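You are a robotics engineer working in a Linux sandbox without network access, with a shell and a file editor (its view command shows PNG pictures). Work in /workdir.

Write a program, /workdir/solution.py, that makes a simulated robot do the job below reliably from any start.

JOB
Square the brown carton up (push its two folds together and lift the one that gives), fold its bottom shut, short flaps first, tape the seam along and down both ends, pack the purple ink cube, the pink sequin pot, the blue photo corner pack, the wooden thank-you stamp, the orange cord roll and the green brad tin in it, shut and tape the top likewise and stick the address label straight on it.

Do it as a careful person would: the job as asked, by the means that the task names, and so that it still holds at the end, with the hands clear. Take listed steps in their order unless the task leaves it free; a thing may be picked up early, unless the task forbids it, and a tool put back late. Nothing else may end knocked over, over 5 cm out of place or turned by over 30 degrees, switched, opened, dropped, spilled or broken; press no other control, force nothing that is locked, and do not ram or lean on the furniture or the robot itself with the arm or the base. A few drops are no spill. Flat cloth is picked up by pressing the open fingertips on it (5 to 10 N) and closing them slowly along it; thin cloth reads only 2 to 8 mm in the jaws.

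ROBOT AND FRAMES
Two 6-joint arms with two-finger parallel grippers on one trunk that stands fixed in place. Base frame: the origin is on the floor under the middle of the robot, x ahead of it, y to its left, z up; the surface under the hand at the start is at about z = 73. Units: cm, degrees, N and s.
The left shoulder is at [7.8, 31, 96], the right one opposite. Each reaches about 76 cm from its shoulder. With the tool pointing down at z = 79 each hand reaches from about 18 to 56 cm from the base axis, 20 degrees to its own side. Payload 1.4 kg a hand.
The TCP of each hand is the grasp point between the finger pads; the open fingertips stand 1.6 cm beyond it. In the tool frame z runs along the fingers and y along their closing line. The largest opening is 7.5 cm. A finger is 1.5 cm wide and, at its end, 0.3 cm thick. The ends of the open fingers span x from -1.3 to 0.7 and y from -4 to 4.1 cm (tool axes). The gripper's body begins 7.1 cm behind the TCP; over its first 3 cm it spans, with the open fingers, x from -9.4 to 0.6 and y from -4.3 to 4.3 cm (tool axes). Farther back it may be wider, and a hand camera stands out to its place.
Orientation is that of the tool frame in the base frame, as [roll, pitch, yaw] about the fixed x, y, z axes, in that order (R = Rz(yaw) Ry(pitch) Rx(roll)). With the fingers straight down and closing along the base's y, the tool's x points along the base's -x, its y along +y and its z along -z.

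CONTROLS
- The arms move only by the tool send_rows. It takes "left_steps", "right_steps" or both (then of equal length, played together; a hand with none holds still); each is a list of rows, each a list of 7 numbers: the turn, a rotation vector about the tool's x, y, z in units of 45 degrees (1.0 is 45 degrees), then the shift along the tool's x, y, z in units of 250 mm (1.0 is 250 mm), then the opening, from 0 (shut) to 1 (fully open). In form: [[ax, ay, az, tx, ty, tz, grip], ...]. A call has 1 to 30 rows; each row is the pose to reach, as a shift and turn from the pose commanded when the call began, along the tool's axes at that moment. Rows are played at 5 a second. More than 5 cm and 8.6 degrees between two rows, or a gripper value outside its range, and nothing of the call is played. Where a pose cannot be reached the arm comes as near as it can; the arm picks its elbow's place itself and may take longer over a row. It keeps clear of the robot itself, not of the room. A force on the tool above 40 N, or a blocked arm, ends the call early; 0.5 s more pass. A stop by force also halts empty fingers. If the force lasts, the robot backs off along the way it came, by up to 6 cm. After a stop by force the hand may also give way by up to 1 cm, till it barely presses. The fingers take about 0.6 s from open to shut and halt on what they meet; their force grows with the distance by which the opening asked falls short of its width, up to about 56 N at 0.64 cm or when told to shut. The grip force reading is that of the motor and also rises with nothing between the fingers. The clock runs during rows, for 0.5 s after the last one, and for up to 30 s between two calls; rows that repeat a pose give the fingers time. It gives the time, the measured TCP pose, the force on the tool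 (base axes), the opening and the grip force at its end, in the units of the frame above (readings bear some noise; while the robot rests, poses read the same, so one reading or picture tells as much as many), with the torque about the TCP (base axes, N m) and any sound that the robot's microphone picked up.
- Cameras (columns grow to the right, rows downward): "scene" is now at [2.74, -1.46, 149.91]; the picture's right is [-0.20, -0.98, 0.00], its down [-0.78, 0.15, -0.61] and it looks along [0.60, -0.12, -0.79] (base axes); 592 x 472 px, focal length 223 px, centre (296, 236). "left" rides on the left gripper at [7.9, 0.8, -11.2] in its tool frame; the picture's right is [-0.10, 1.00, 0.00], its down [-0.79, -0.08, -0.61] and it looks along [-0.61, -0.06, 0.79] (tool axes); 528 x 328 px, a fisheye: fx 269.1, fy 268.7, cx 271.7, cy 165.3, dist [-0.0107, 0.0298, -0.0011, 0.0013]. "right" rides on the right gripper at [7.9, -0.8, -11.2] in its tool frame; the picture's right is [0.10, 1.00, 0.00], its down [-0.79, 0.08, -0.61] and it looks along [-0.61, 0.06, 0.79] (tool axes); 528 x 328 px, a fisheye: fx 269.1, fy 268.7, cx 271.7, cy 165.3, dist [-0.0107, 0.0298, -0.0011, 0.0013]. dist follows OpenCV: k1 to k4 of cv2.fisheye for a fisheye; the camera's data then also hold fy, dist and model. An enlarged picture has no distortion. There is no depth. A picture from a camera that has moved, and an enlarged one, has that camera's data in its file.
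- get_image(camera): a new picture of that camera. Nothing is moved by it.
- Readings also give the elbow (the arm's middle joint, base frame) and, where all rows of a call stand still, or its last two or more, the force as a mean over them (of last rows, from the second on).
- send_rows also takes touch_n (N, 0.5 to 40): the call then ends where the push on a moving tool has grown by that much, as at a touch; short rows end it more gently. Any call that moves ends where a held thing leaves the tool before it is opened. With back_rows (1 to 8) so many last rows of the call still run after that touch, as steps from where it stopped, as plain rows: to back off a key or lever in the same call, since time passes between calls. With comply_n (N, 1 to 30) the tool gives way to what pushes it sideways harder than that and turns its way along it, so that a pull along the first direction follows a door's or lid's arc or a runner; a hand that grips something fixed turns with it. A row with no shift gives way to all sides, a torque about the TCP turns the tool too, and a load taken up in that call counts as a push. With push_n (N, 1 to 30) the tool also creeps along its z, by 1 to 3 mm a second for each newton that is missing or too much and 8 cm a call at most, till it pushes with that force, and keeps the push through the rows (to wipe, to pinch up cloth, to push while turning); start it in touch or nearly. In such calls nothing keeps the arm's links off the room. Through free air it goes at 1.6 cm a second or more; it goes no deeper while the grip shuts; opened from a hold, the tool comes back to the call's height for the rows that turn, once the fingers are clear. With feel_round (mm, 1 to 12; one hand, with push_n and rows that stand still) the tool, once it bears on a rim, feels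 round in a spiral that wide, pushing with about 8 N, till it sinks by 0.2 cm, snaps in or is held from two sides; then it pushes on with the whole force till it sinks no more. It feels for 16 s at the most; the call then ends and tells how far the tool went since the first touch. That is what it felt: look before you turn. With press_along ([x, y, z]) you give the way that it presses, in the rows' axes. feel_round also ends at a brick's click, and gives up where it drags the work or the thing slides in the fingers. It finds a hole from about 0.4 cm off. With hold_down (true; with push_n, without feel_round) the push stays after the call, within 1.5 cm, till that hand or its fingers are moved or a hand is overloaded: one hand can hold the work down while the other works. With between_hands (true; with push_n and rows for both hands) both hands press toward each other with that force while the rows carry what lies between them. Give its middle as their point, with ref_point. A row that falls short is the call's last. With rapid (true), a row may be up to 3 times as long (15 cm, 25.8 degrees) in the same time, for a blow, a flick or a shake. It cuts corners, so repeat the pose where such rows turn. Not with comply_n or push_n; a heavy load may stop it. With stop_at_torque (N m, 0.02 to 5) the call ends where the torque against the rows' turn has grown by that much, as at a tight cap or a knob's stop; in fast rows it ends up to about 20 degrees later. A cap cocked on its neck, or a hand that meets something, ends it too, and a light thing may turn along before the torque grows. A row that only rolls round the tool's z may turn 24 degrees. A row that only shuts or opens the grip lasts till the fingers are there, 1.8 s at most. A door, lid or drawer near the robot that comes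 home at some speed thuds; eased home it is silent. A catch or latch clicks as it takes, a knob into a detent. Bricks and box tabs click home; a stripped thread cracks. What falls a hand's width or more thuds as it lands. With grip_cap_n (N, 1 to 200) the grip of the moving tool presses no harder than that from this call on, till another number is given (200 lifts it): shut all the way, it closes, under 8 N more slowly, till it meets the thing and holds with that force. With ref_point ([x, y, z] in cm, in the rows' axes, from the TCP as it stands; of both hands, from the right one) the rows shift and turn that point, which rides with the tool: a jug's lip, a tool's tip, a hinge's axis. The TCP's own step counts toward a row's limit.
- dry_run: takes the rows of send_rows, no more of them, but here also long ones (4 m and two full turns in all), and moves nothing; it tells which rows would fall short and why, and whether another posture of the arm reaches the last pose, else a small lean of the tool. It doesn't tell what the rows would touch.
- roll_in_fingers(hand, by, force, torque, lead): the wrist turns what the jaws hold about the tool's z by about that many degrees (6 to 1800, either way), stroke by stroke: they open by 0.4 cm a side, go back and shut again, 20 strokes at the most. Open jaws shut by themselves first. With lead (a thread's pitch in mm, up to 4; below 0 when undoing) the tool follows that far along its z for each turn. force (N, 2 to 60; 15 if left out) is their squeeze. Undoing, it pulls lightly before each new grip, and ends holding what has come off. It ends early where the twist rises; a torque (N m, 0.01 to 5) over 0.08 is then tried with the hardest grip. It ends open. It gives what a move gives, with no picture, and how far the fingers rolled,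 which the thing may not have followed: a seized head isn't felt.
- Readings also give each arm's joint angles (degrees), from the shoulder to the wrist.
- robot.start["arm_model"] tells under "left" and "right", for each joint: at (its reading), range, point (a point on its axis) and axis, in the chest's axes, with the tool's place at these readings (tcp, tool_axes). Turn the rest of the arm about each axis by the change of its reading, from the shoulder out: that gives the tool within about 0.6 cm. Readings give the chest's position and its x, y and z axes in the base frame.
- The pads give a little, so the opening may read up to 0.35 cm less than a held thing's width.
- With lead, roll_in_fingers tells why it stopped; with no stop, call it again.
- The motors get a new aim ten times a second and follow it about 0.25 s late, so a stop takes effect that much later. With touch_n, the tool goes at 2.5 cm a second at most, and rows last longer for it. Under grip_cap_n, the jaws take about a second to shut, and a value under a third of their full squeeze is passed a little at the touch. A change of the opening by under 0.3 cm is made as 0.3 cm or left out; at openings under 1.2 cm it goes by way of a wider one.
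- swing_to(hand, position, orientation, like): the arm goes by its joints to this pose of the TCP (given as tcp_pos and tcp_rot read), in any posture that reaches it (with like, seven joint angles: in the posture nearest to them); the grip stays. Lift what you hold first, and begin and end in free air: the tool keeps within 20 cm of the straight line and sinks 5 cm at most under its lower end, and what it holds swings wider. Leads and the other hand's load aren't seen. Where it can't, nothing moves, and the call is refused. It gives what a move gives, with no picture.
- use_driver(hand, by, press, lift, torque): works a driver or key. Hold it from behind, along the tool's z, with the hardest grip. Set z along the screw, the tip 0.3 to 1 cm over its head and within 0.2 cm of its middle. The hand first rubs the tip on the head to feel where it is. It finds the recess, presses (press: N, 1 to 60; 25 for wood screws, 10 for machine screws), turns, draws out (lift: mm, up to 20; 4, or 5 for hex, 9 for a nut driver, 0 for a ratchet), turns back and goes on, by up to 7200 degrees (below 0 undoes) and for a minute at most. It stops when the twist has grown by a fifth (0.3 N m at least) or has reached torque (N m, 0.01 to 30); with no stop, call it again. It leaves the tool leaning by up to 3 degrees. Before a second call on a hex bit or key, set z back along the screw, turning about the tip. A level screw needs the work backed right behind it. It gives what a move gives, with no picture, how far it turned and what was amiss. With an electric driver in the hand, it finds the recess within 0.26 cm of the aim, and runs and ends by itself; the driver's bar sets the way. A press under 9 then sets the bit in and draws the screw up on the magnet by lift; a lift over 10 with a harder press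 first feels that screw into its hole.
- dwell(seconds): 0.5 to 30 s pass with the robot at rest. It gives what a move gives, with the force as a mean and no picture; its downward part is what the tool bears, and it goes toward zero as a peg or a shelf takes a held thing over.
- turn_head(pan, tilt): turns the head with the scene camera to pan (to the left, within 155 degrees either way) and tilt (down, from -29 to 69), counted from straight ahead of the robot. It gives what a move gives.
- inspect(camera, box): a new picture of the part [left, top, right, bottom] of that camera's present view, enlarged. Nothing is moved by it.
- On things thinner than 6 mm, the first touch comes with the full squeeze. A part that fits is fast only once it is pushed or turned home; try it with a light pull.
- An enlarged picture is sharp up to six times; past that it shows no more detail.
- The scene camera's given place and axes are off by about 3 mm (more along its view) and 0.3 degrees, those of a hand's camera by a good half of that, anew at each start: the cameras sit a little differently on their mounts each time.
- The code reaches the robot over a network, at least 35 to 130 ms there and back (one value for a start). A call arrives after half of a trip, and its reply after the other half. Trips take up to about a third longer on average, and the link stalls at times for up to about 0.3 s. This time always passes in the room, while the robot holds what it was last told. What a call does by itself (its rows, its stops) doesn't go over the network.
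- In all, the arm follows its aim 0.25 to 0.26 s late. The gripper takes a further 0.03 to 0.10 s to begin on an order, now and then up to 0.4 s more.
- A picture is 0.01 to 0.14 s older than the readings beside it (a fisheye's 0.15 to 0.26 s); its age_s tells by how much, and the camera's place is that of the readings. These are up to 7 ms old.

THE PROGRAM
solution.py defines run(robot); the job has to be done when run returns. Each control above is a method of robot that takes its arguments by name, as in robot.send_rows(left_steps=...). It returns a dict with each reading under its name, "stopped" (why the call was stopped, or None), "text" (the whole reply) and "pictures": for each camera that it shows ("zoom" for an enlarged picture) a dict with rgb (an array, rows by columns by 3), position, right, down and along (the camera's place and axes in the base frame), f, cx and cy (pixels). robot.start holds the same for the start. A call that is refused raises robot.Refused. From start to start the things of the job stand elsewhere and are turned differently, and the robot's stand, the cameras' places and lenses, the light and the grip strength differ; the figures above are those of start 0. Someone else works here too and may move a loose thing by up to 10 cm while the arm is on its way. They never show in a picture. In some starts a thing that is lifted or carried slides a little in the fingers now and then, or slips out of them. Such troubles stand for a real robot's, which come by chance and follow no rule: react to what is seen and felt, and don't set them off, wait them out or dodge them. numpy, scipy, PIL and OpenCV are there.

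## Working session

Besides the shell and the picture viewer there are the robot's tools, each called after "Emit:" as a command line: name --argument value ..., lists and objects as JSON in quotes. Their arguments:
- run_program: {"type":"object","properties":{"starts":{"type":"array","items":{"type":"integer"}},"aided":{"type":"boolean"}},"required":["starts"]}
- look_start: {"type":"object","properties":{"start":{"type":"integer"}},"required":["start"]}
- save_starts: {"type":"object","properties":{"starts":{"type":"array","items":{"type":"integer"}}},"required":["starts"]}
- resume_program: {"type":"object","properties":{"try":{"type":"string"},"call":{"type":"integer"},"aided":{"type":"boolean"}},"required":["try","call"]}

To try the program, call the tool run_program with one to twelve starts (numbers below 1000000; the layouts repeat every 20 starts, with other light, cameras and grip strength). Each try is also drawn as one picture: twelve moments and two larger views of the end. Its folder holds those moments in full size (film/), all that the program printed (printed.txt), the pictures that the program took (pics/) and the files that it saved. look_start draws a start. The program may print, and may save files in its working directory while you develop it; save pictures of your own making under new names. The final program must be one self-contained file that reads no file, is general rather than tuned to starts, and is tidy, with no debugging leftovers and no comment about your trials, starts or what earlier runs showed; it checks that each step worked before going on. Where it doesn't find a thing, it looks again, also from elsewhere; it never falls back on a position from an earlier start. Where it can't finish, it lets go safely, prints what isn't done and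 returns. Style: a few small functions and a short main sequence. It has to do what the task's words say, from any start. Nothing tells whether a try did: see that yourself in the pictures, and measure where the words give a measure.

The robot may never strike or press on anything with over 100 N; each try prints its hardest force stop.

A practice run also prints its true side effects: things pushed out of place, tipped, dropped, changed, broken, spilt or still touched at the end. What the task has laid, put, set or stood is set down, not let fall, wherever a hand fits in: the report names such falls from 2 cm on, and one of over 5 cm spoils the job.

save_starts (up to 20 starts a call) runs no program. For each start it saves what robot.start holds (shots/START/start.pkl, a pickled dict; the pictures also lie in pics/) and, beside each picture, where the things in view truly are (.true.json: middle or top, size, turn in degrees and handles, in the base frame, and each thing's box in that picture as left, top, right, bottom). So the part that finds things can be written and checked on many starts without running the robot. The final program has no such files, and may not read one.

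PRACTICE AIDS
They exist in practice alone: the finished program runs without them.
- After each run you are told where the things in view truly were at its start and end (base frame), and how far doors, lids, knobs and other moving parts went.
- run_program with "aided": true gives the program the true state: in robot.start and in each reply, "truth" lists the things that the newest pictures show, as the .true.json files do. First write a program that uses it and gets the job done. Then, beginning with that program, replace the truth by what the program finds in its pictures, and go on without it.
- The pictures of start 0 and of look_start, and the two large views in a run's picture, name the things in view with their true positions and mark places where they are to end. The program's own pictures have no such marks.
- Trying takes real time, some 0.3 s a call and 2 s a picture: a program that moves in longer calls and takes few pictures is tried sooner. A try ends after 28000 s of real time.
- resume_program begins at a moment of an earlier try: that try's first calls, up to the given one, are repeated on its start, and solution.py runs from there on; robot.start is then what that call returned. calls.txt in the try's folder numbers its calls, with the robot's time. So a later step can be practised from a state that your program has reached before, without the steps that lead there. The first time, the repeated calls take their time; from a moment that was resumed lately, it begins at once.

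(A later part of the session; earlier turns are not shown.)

View /tmp/m.png

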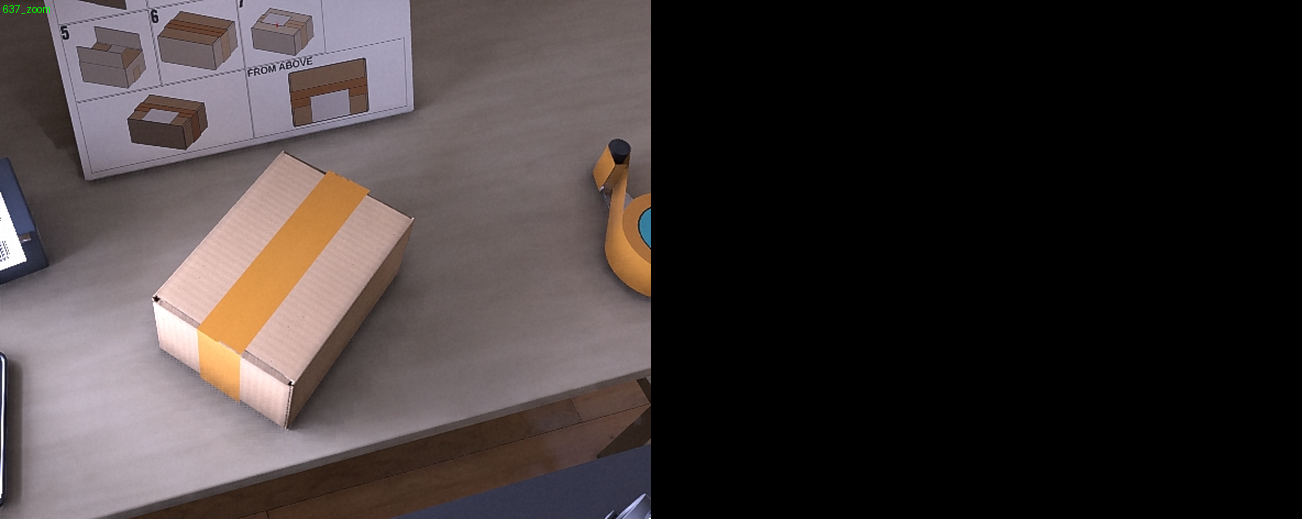

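View /workdir/runs/095_start1/film.png

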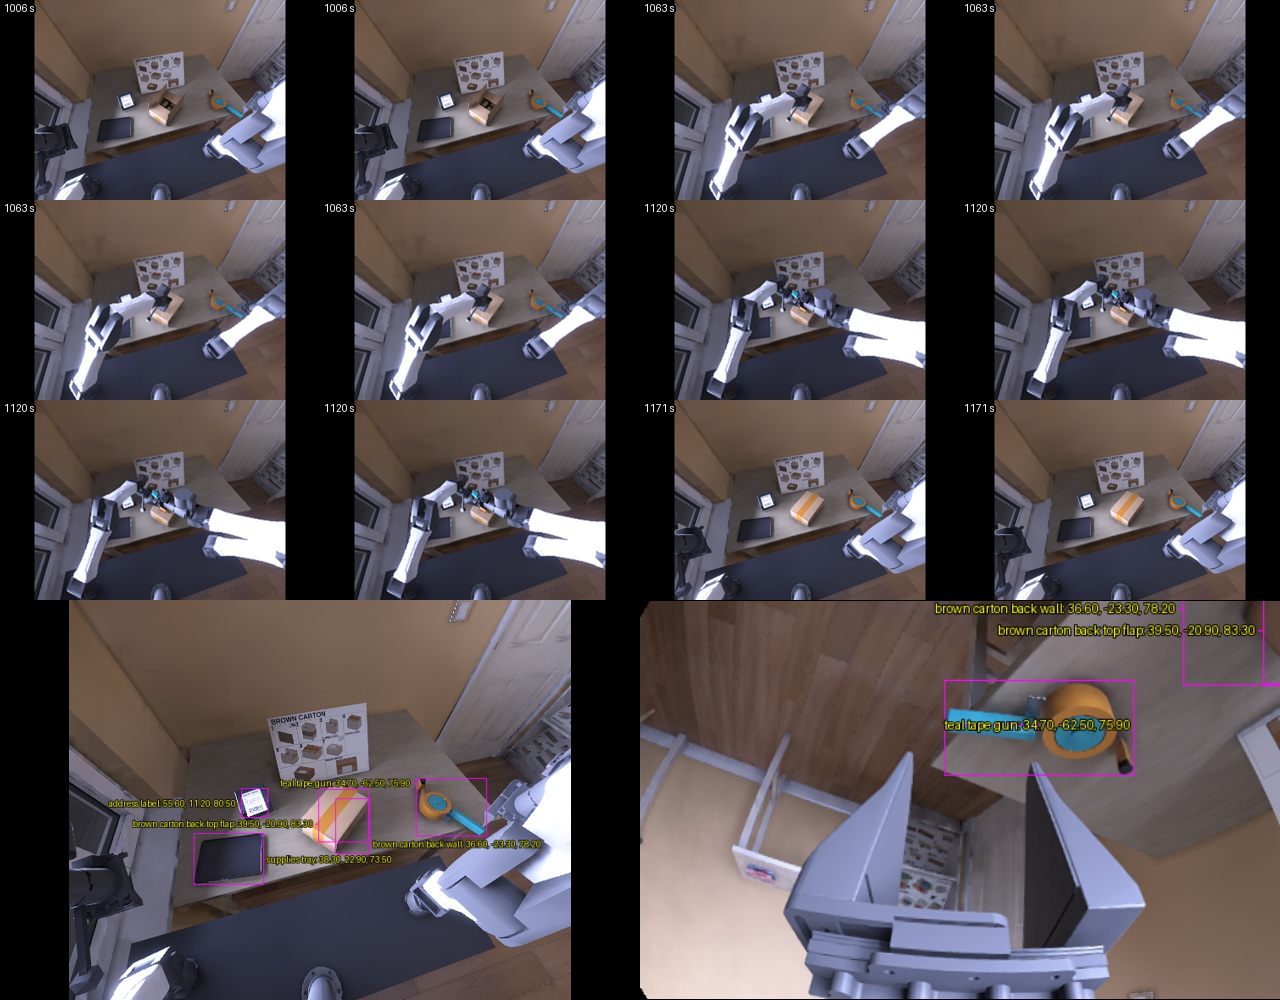

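```bash
cd /workdir && wc -l *.py && cat mk.sh
```

```text
    55 aid.py
   136 box.py
     9 c1.py
    22 c2.py
    40 cam.py
   299 core.py
    35 dj.py
    24 g1.py
    27 h4.py
   182 items.py
   341 job.py
   101 label.py
    15 lb1.py
    47 main.py
    12 mont.py
    62 off.py
    23 offplan.py
    20 pk1.py
     6 s2.py
   148 see.py
  1598 solution.py
     1 t0.py
     6 t1.py
     7 t2.py
    13 t3.py
   207 tape.py
     6 tdev.py
    21 v2.py
    21 v3.py
    20 v4.py
    31 v5.py
    18 v6.py
  3553 total
#!/bin/bash
cat core.py aid.py cam.py see.py box.py job.py tape.py items.py label.py main.py dj.py tdev.py "$@" | grep -v '^from \(base\|dev\|col\|core\|aid\|cam\|see\|job\|box\|tape\|items\|label\|main\|tdev\|dj\) import' > /workdir/solution.py; cd /workdir; python3 -c "import solution"
```

```bash
cd /workdir && cat core.py
```

```text
import collections
import itertools

import cv2
import numpy as np
from scipy import ndimage, optimize
from scipy.spatial.transform import Rotation

X, Y, Z = np.eye(3)
TABLE = 73.0
HANDS = ("left", "right")
SIDE = {"left": 1, "right": -1}


class Failed(Exception):
    """A step of the job did not work."""


# ---------------------------------------------------------------- geometry

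def vec(*values):
    return np.array(values, float)


def unit(v):
    return v / np.linalg.norm(v, axis=-1, keepdims=True)


def rot(axis, degrees):
    return Rotation.from_rotvec(np.multiply.outer(np.radians(degrees), axis)).as_matrix()


def turn_between(a, b):
    return np.degrees(Rotation.from_matrix(a.T @ b).magnitude())


def sin(degrees):
    return np.sin(np.radians(degrees))


def cos(degrees):
    return np.cos(np.radians(degrees))


def heading(v):
    return np.degrees(np.arctan2(v[..., 1], v[..., 0]))


def wrap(degrees, period=360):
    return (degrees + period / 2) % period - period / 2


DOWN = rot(Y, 180)


def tool(yaw=0, lean=0, pitch=0, roll=0):
    """Fingers down, rolled, their tips pitched ahead and leant to the left, all turned by yaw."""
    return rot(Z, yaw) @ rot(X, lean) @ rot(Y, -pitch) @ DOWN @ rot(Z, roll)


# ---------------------------------------------------------------- the arms' model

LIMITS = vec((-148, 173), (-88, 118), (2, 175), (-88, 88), (2, 178), (-118, 118))
STIFFNESS = vec(250, 250, 250, 12.5, 12.5, 10)
UPPER_ARM, FOREARM, WRIST_LINK, WRIST = 26.4, 25.224, 7.4, vec(-4.4, 0, -16.63)
PARK = {"left": vec(-10, -35, 120, 75, 90, 0), "right": vec(-65, -20, 110, 70, 90, 0)}


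def forward(hand, q):
    """Tool position and axes, and points along the arm, for arrays of joint angles."""
    s = -SIDE[hand]
    q1, q2, q3, q4, q5, q6 = np.moveaxis(np.asarray(q, float)[..., None], -2, 0)
    out, across = cos(q1) * X + sin(s * q1) * Y, cos(q1) * Y - sin(s * q1) * X

    def rising(angle):
        return cos(angle) * out + sin(angle) * Z

    shoulder = vec(6, -30 * s, 96) + 2 * out
    elbow = shoulder + UPPER_ARM * rising(90 - q2)
    joint = elbow + FOREARM * rising(103.76 - q2 - q3)
    link, up = rising(90 - q2 - q3 - q4), rising(180 - q2 - q3 - q4)
    wrist = joint + WRIST_LINK * link
    z = sin(q5) * link + s * cos(q5) * across
    x = np.cross(up, z) * sin(s * q6) - up * cos(q6)
    axes = np.stack([x, np.cross(z, x), z], -1)
    back = elbow + 5 * rising(180 - q2 - q3)
    arm = [wrist, wrist + 5.5 * up, joint, (joint + wrist + 5 * up) / 2, (elbow + back) / 2]
    arm += [joint + (back - joint) * t for t in (.25, .5, .75)]
    return wrist - axes @ WRIST, axes, np.stack(arm, -2)


def inverse(hand, p, axes):
    """Joint angles for arrays of tool poses, and the degrees left to the nearest limit."""
    s = -SIDE[hand]
    w = p + axes @ WRIST - vec(6, -30 * s, 96)
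    out = unit(w * (1, 1, 0))
    x, y, z = np.moveaxis(axes, -1, 0)
    pitch = np.degrees(np.arctan2(-z[..., 2], (z * out).sum(-1)))
    up = sin(pitch)[..., None] * out + cos(pitch)[..., None] * Z
    r = (w * out).sum(-1) - 2 - WRIST_LINK * cos(pitch)
    h = w[..., 2] + WRIST_LINK * sin(pitch)
    d = np.hypot(r, h)
    bend = np.arccos(np.clip((d * d + UPPER_ARM ** 2 - FOREARM ** 2) / (2 * d * UPPER_ARM), -1, 1))
    q2 = 90 - np.degrees(np.arctan2(h, r) + bend)
    q3 = 103.76 - q2 - np.degrees(np.arctan2(h - UPPER_ARM * cos(q2), r - UPPER_ARM * sin(q2)))
    q5 = np.degrees(np.arccos(np.clip(s * (z * np.cross(Z, out)).sum(-1), -1, 1)))
    q6 = np.degrees(np.arctan2(s * (y * up).sum(-1), -(x * up).sum(-1)))
    q = np.stack([s * heading(w), q2, q3, wrap(pitch - q2 - q3 + 90), q5, q6], -1)
    margin = np.minimum(q - LIMITS[:, 0], LIMITS[:, 1] - q).min(-1)
    return q, np.minimum(margin, (51.2 - d) * 10)


def braced(hand, p, axes, *loads):
    """The pose to command so that the soft arm stays at (p, axes) while it exerts (force, tool point) loads."""
    q = inverse(hand, p, axes)[0]
    places, frames, _ = forward(hand, q + np.degrees(1e-4) * np.eye(6))
    torque = sum((places + frames @ at - p - axes @ at) @ force for force, at in loads) * 100
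    return forward(hand, np.clip(q + np.degrees(torque / STIFFNESS), LIMITS[:, 0] + .5, LIMITS[:, 1] - .5))[:2]


def balls(hand, q, grip, extra=()):
    """The arm and the hand, without the fingertips, as balls: their middles and radii."""
    p, axes, arm = forward(hand, q)
    parts = [(-4.4, 0, -10, 3.1), (-4.4, 0, -13, 3.1), (-8.2, 0, -9.3, 1.7), (8, 0, -11.7, 2), (3.5, 0, -11.7, 1)]
    parts += [(x, y, -7, 1.3) for x in (-8.4, -4.4, -.6) for y in (-3.1, 0, 3.1)]
    for s, (x, z, radius) in itertools.product((1, -1), ((-8.3, -5.8, 1.3), (-.7, -5.8, 1.3), (-4.6, -3.6, .9), (-.4, -3.3, .9))):
        parts.append((x, s * (grip * 3.75 + radius), z, radius))
    parts = np.array(parts + list(extra))
    middles = p[..., None, :] + np.einsum("...ij,kj->...ki", axes, parts[:, :3])
    return np.concatenate([middles, arm], -2), np.concatenate([parts[:, 3], (3.3, 4.2, 4.5, 4, 6, 4, 4.2, 4.5)])


def block(middle, half, axes=np.eye(3), rounding=0.0):
    return np.asarray(middle, float), np.asarray(half, float), axes, rounding


BODY = [block((0, 0, 83.5), (17.2, 45, 5)), block((0, 0, 120), (0, 0, 40), rounding=3.5),
        block((6, 30, 92), (0, 0, 5), rounding=6), block((6, -30, 92), (0, 0, 5), rounding=6)]


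def arm_blocks(hand, poses, extra=(), spare=3.0):
    """The room that an arm claims from the other one in these poses."""
    return [block(middle, (0, 0, 0), rounding=radius + spare) for pose in poses
            for middle, radius in zip(*balls(hand, inverse(hand, *pose)[0], .4, extra))]


def clearance(middles, radii, blocks):
    """The least gap between the balls and the blocks."""
    points, gap = np.array(middles.reshape(-1, 3).T, np.float32, order="C"), np.inf
    for middle, half, axes, rounding in blocks:
        d = np.abs(np.float32(axes.T) @ points - np.float32(middle @ axes)[:, None]) - np.float32(half)[:, None]
        gap = np.minimum(gap, np.sqrt((np.maximum(d, 0) ** 2).sum(0)) + np.minimum(d.max(0), 0) - np.float32(rounding))
    return (gap.reshape(middles.shape[:-1]) - radii).min(-1)


def hardship(hand, paths, grip, blocks, extra=(), room=1.5):
    """For each list of poses, how near it comes to the joints' limits or to the blocks: 0 if not at all."""
    q, margin = inverse(hand, *(np.array([[pose[i] for pose in path] for path in paths]) for i in (0, 1)))
    margin, gap = margin.min(-1), clearance(*balls(hand, q, grip, extra), blocks).min(-1)
    LAST["margin"], LAST["gap"] = margin, gap
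    return (np.maximum(0, 15 - margin) * 2 + np.maximum(0, 4 - margin) * 50
            + np.maximum(0, room - gap) * 30 + np.maximum(0, .4 - gap) * 200)


def easiest(hand, options, poses, grip, blocks, cost=lambda *option: 0, extra=(), room=1.5):
    """Of all combinations of options, the one whose poses(...) keep best within reach and clear of the blocks."""
    options = list(itertools.product(*options))
    scores = hardship(hand, [poses(*option) for option in options], grip, blocks, extra, room)
    best = int(np.argmin(scores + [cost(*option) for option in options]))
    note("easiest", hand, options[best], "margin", LAST["margin"][best].round(), "gap", LAST["gap"][best].round(1))
    return options[best]


def free_way(hand, start, goal, grip, blocks, extra, seed):
    """Joint angles from start to goal, by way of the posture that keeps the way short and clear."""
    extra = list(extra) + [(-.3, s * grip * 3.75, .6, 1.2) for s in (1, -1)]
    random = np.random.default_rng(seed)
    vias = start + (goal - start) * random.uniform(.1, .9, (240, 1))
    vias += random.normal(size=(240, 6)) * (25, 30, 30, 25, 15, 15) * np.linspace(0, 1.3, 240)[:, None]
    vias = np.clip(vias, LIMITS[:, 0] + (0, 30, 25, 3, 10, 3), LIMITS[:, 1] - (0, 0, 20, 3, 10, 3))[:, None]
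    t = np.linspace(0, 1, 13)[1:, None]
    ways = np.concatenate([start + (vias - start) * t, vias + (goal - vias) * t], 1)
    middles, radii = balls(hand, ways, grip, extra)
    length = np.linalg.norm(np.diff(middles[..., [0, -9], :], axis=1), axis=-1).sum((1, 2))
    lack = np.maximum(0, 4 - clearance(middles, radii, blocks))
    cramped = np.maximum(0, 24 - np.linalg.norm(middles[..., -8, :2] - (6, 30 * SIDE[hand]), axis=-1)).max(1)
    cramped += np.maximum(0, 3 - inverse(hand, *forward(hand, ways)[:2])[1]).max(1)
    best = int(np.argmin(length / 2 + (lack ** 2).sum(1) * 3 + lack.max(1) * 30 + cramped * 10))
    if lack[best].max() > 3: note("TIGHT way", hand, 4 - lack[best].max(), lack[best].argmax())
    return ways[best]


# ---------------------------------------------------------------- moving

class Arms:
    """The robot, with the pose and the grip that each hand was last told."""

    def __init__(self, robot):
        self.robot, self.reading = robot, robot.start
        self.aim = {hand: self.pose(hand) for hand in HANDS}
        self.grip = {hand: min(1.0, self.opening(hand) / 7.5) for hand in HANDS}
        self.load = dict.fromkeys(HANDS, ())

    def call(self, name, **arguments):
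        reply = getattr(self.robot, name)(**arguments)
        if "left_tcp_pos" in reply:
            self.reading = reply
        return reply

    def pose(self, hand):
        axes = Rotation.from_euler("xyz", self.reading[hand + "_tcp_rot"], degrees=True).as_matrix()
        return np.array(self.reading[hand + "_tcp_pos"], float), axes

    def point(self, hand, at):
        p, axes = self.pose(hand)
        return p + axes @ at

    def force(self, hand):
        return np.array(self.reading[hand + "_contact_force"], float)

    def opening(self, hand):
        return self.reading[hand + "_opening"]

    def heard(self, sound):
        return any(line.startswith("heard") and sound in line for line in self.reading["text"].splitlines())

    def play(self, paths, step=3.0, turn=7.0, **options):
        """Take the hands together through their lists of poses (position, axes[, grip]); False if stopped."""
        count = max(len(path) for path in paths.values())
        rows = {hand: [(*self.aim[hand], self.grip[hand])] for hand in paths}
        for i in range(count):
            legs = {hand: (rows[hand][-1], path[min(i, len(path) - 1)]) for hand, path in paths.items()}
            parts = max(max(np.linalg.norm(b[0] - a[0]) / step, turn_between(a[1], b[1]) / turn) for a, b in legs.values())
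            parts = max(1, int(np.ceil(parts)))
            for hand, (a, b) in legs.items():
                swing = Rotation.from_matrix(a[1].T @ b[1]).as_rotvec()
                for t in np.arange(1, parts + 1) / parts:
                    axes = a[1] @ Rotation.from_rotvec(swing * t).as_matrix()
                    rows[hand].append((a[0] + (b[0] - a[0]) * t, axes, b[2] if len(b) > 2 else a[2]))
        check_rows(rows)
        for first in range(1, len(next(iter(rows.values()))), 30):
            steps = {}
            for hand in paths:
                (p0, axes0), chunk = self.aim[hand], rows[hand][first:first + 30]
                steps[hand + "_steps"] = [
                    [*(Rotation.from_matrix(axes0.T @ axes).as_rotvec(degrees=True) / 45).tolist(),
                     *(axes0.T @ (p - p0) / 25).tolist(), float(grip)] for p, axes, grip in chunk]
                self.aim[hand], self.grip[hand] = chunk[-1][:2], chunk[-1][2]
            reply = self.call("send_rows", **steps, **options)
            if reply["stopped"] or "out of reach" in reply["text"]:
                note("STOPPED", reply["stopped"] or re.findall(".*out of reach.*", reply["text"]))
                before, self.aim = self.aim, {hand: self.pose(hand) for hand in HANDS}
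                for hand in set(HANDS) - set(paths):
                    if np.linalg.norm(before[hand][0] - self.aim[hand][0]) > 1:
                        self.play({hand: [before[hand]]}, 1)
                return False
        return True

    def shift(self, step=3.0, **shifts):
        return self.play({hand: [(self.aim[hand][0] + by, self.aim[hand][1])] for hand, by in shifts.items()}, step)

    def jaws(self, **grips):
        return self.play({hand: [(*self.aim[hand], grip)] * 3 for hand, grip in grips.items()})

    def travel(self, hand, goal, grip, blocks):
        """Bring a hand through free air, round the blocks and the other arm, to its goal pose."""
        other, = set(HANDS) - {hand}
        blocks = blocks + arm_blocks(other, [self.pose(other)], self.load[other])
        for seed in range(3):
            ends = inverse(hand, *self.aim[hand])[0], inverse(hand, *goal)[0]
            way = free_way(hand, *ends, max(grip, self.grip[hand]), blocks, self.load[hand], seed)
            if self.play({hand: [(*pose, grip) for pose in zip(*forward(hand, way)[:2])]}, 4.5, 8.0):
                return
        raise Failed("an arm does not get through")

    def settle(self, goals, tolerance=.12):
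        """Correct the commands for sag and friction until the hands read as at their goals (position, axes)."""
        for _ in range(3):
            errors = {hand: goal[0] - self.pose(hand)[0] for hand, goal in goals.items()}
            errors = {hand: error for hand, error in errors.items() if np.linalg.norm(error) > tolerance}
            if errors:
                self.shift(**{hand: np.clip(error * .8, -1, 1) for hand, error in errors.items()})

    def track(self, goals, at, offsets):
        """Move to the goals plus the offsets, and add to these what the tools' points `at` still fall short."""
        moved = self.play({hand: [(p + offsets[hand], axes)] for hand, (p, axes) in goals.items()}, 1.5)
        for hand, (p, axes) in goals.items():
            offsets[hand] = offsets[hand] + np.clip(.8 * (p + axes @ at[hand] - self.point(hand, at[hand])), -.8, .8)
        return moved

    def touch_down(self, hand, reach=3.0):
        """Lower the hand until it no longer follows; the height that it then reads."""
        for _ in range(int(reach / .4)):
            before = self.pose(hand)[0][2]
            self.shift(**{hand: -.4 * Z})
            height = self.pose(hand)[0][2]
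            if self.force(hand)[2] > 3.5 and before - height < .22 and height > self.aim[hand][0][2] + .1:
                return height
        raise Failed("a hand did not find the surface under it")
```

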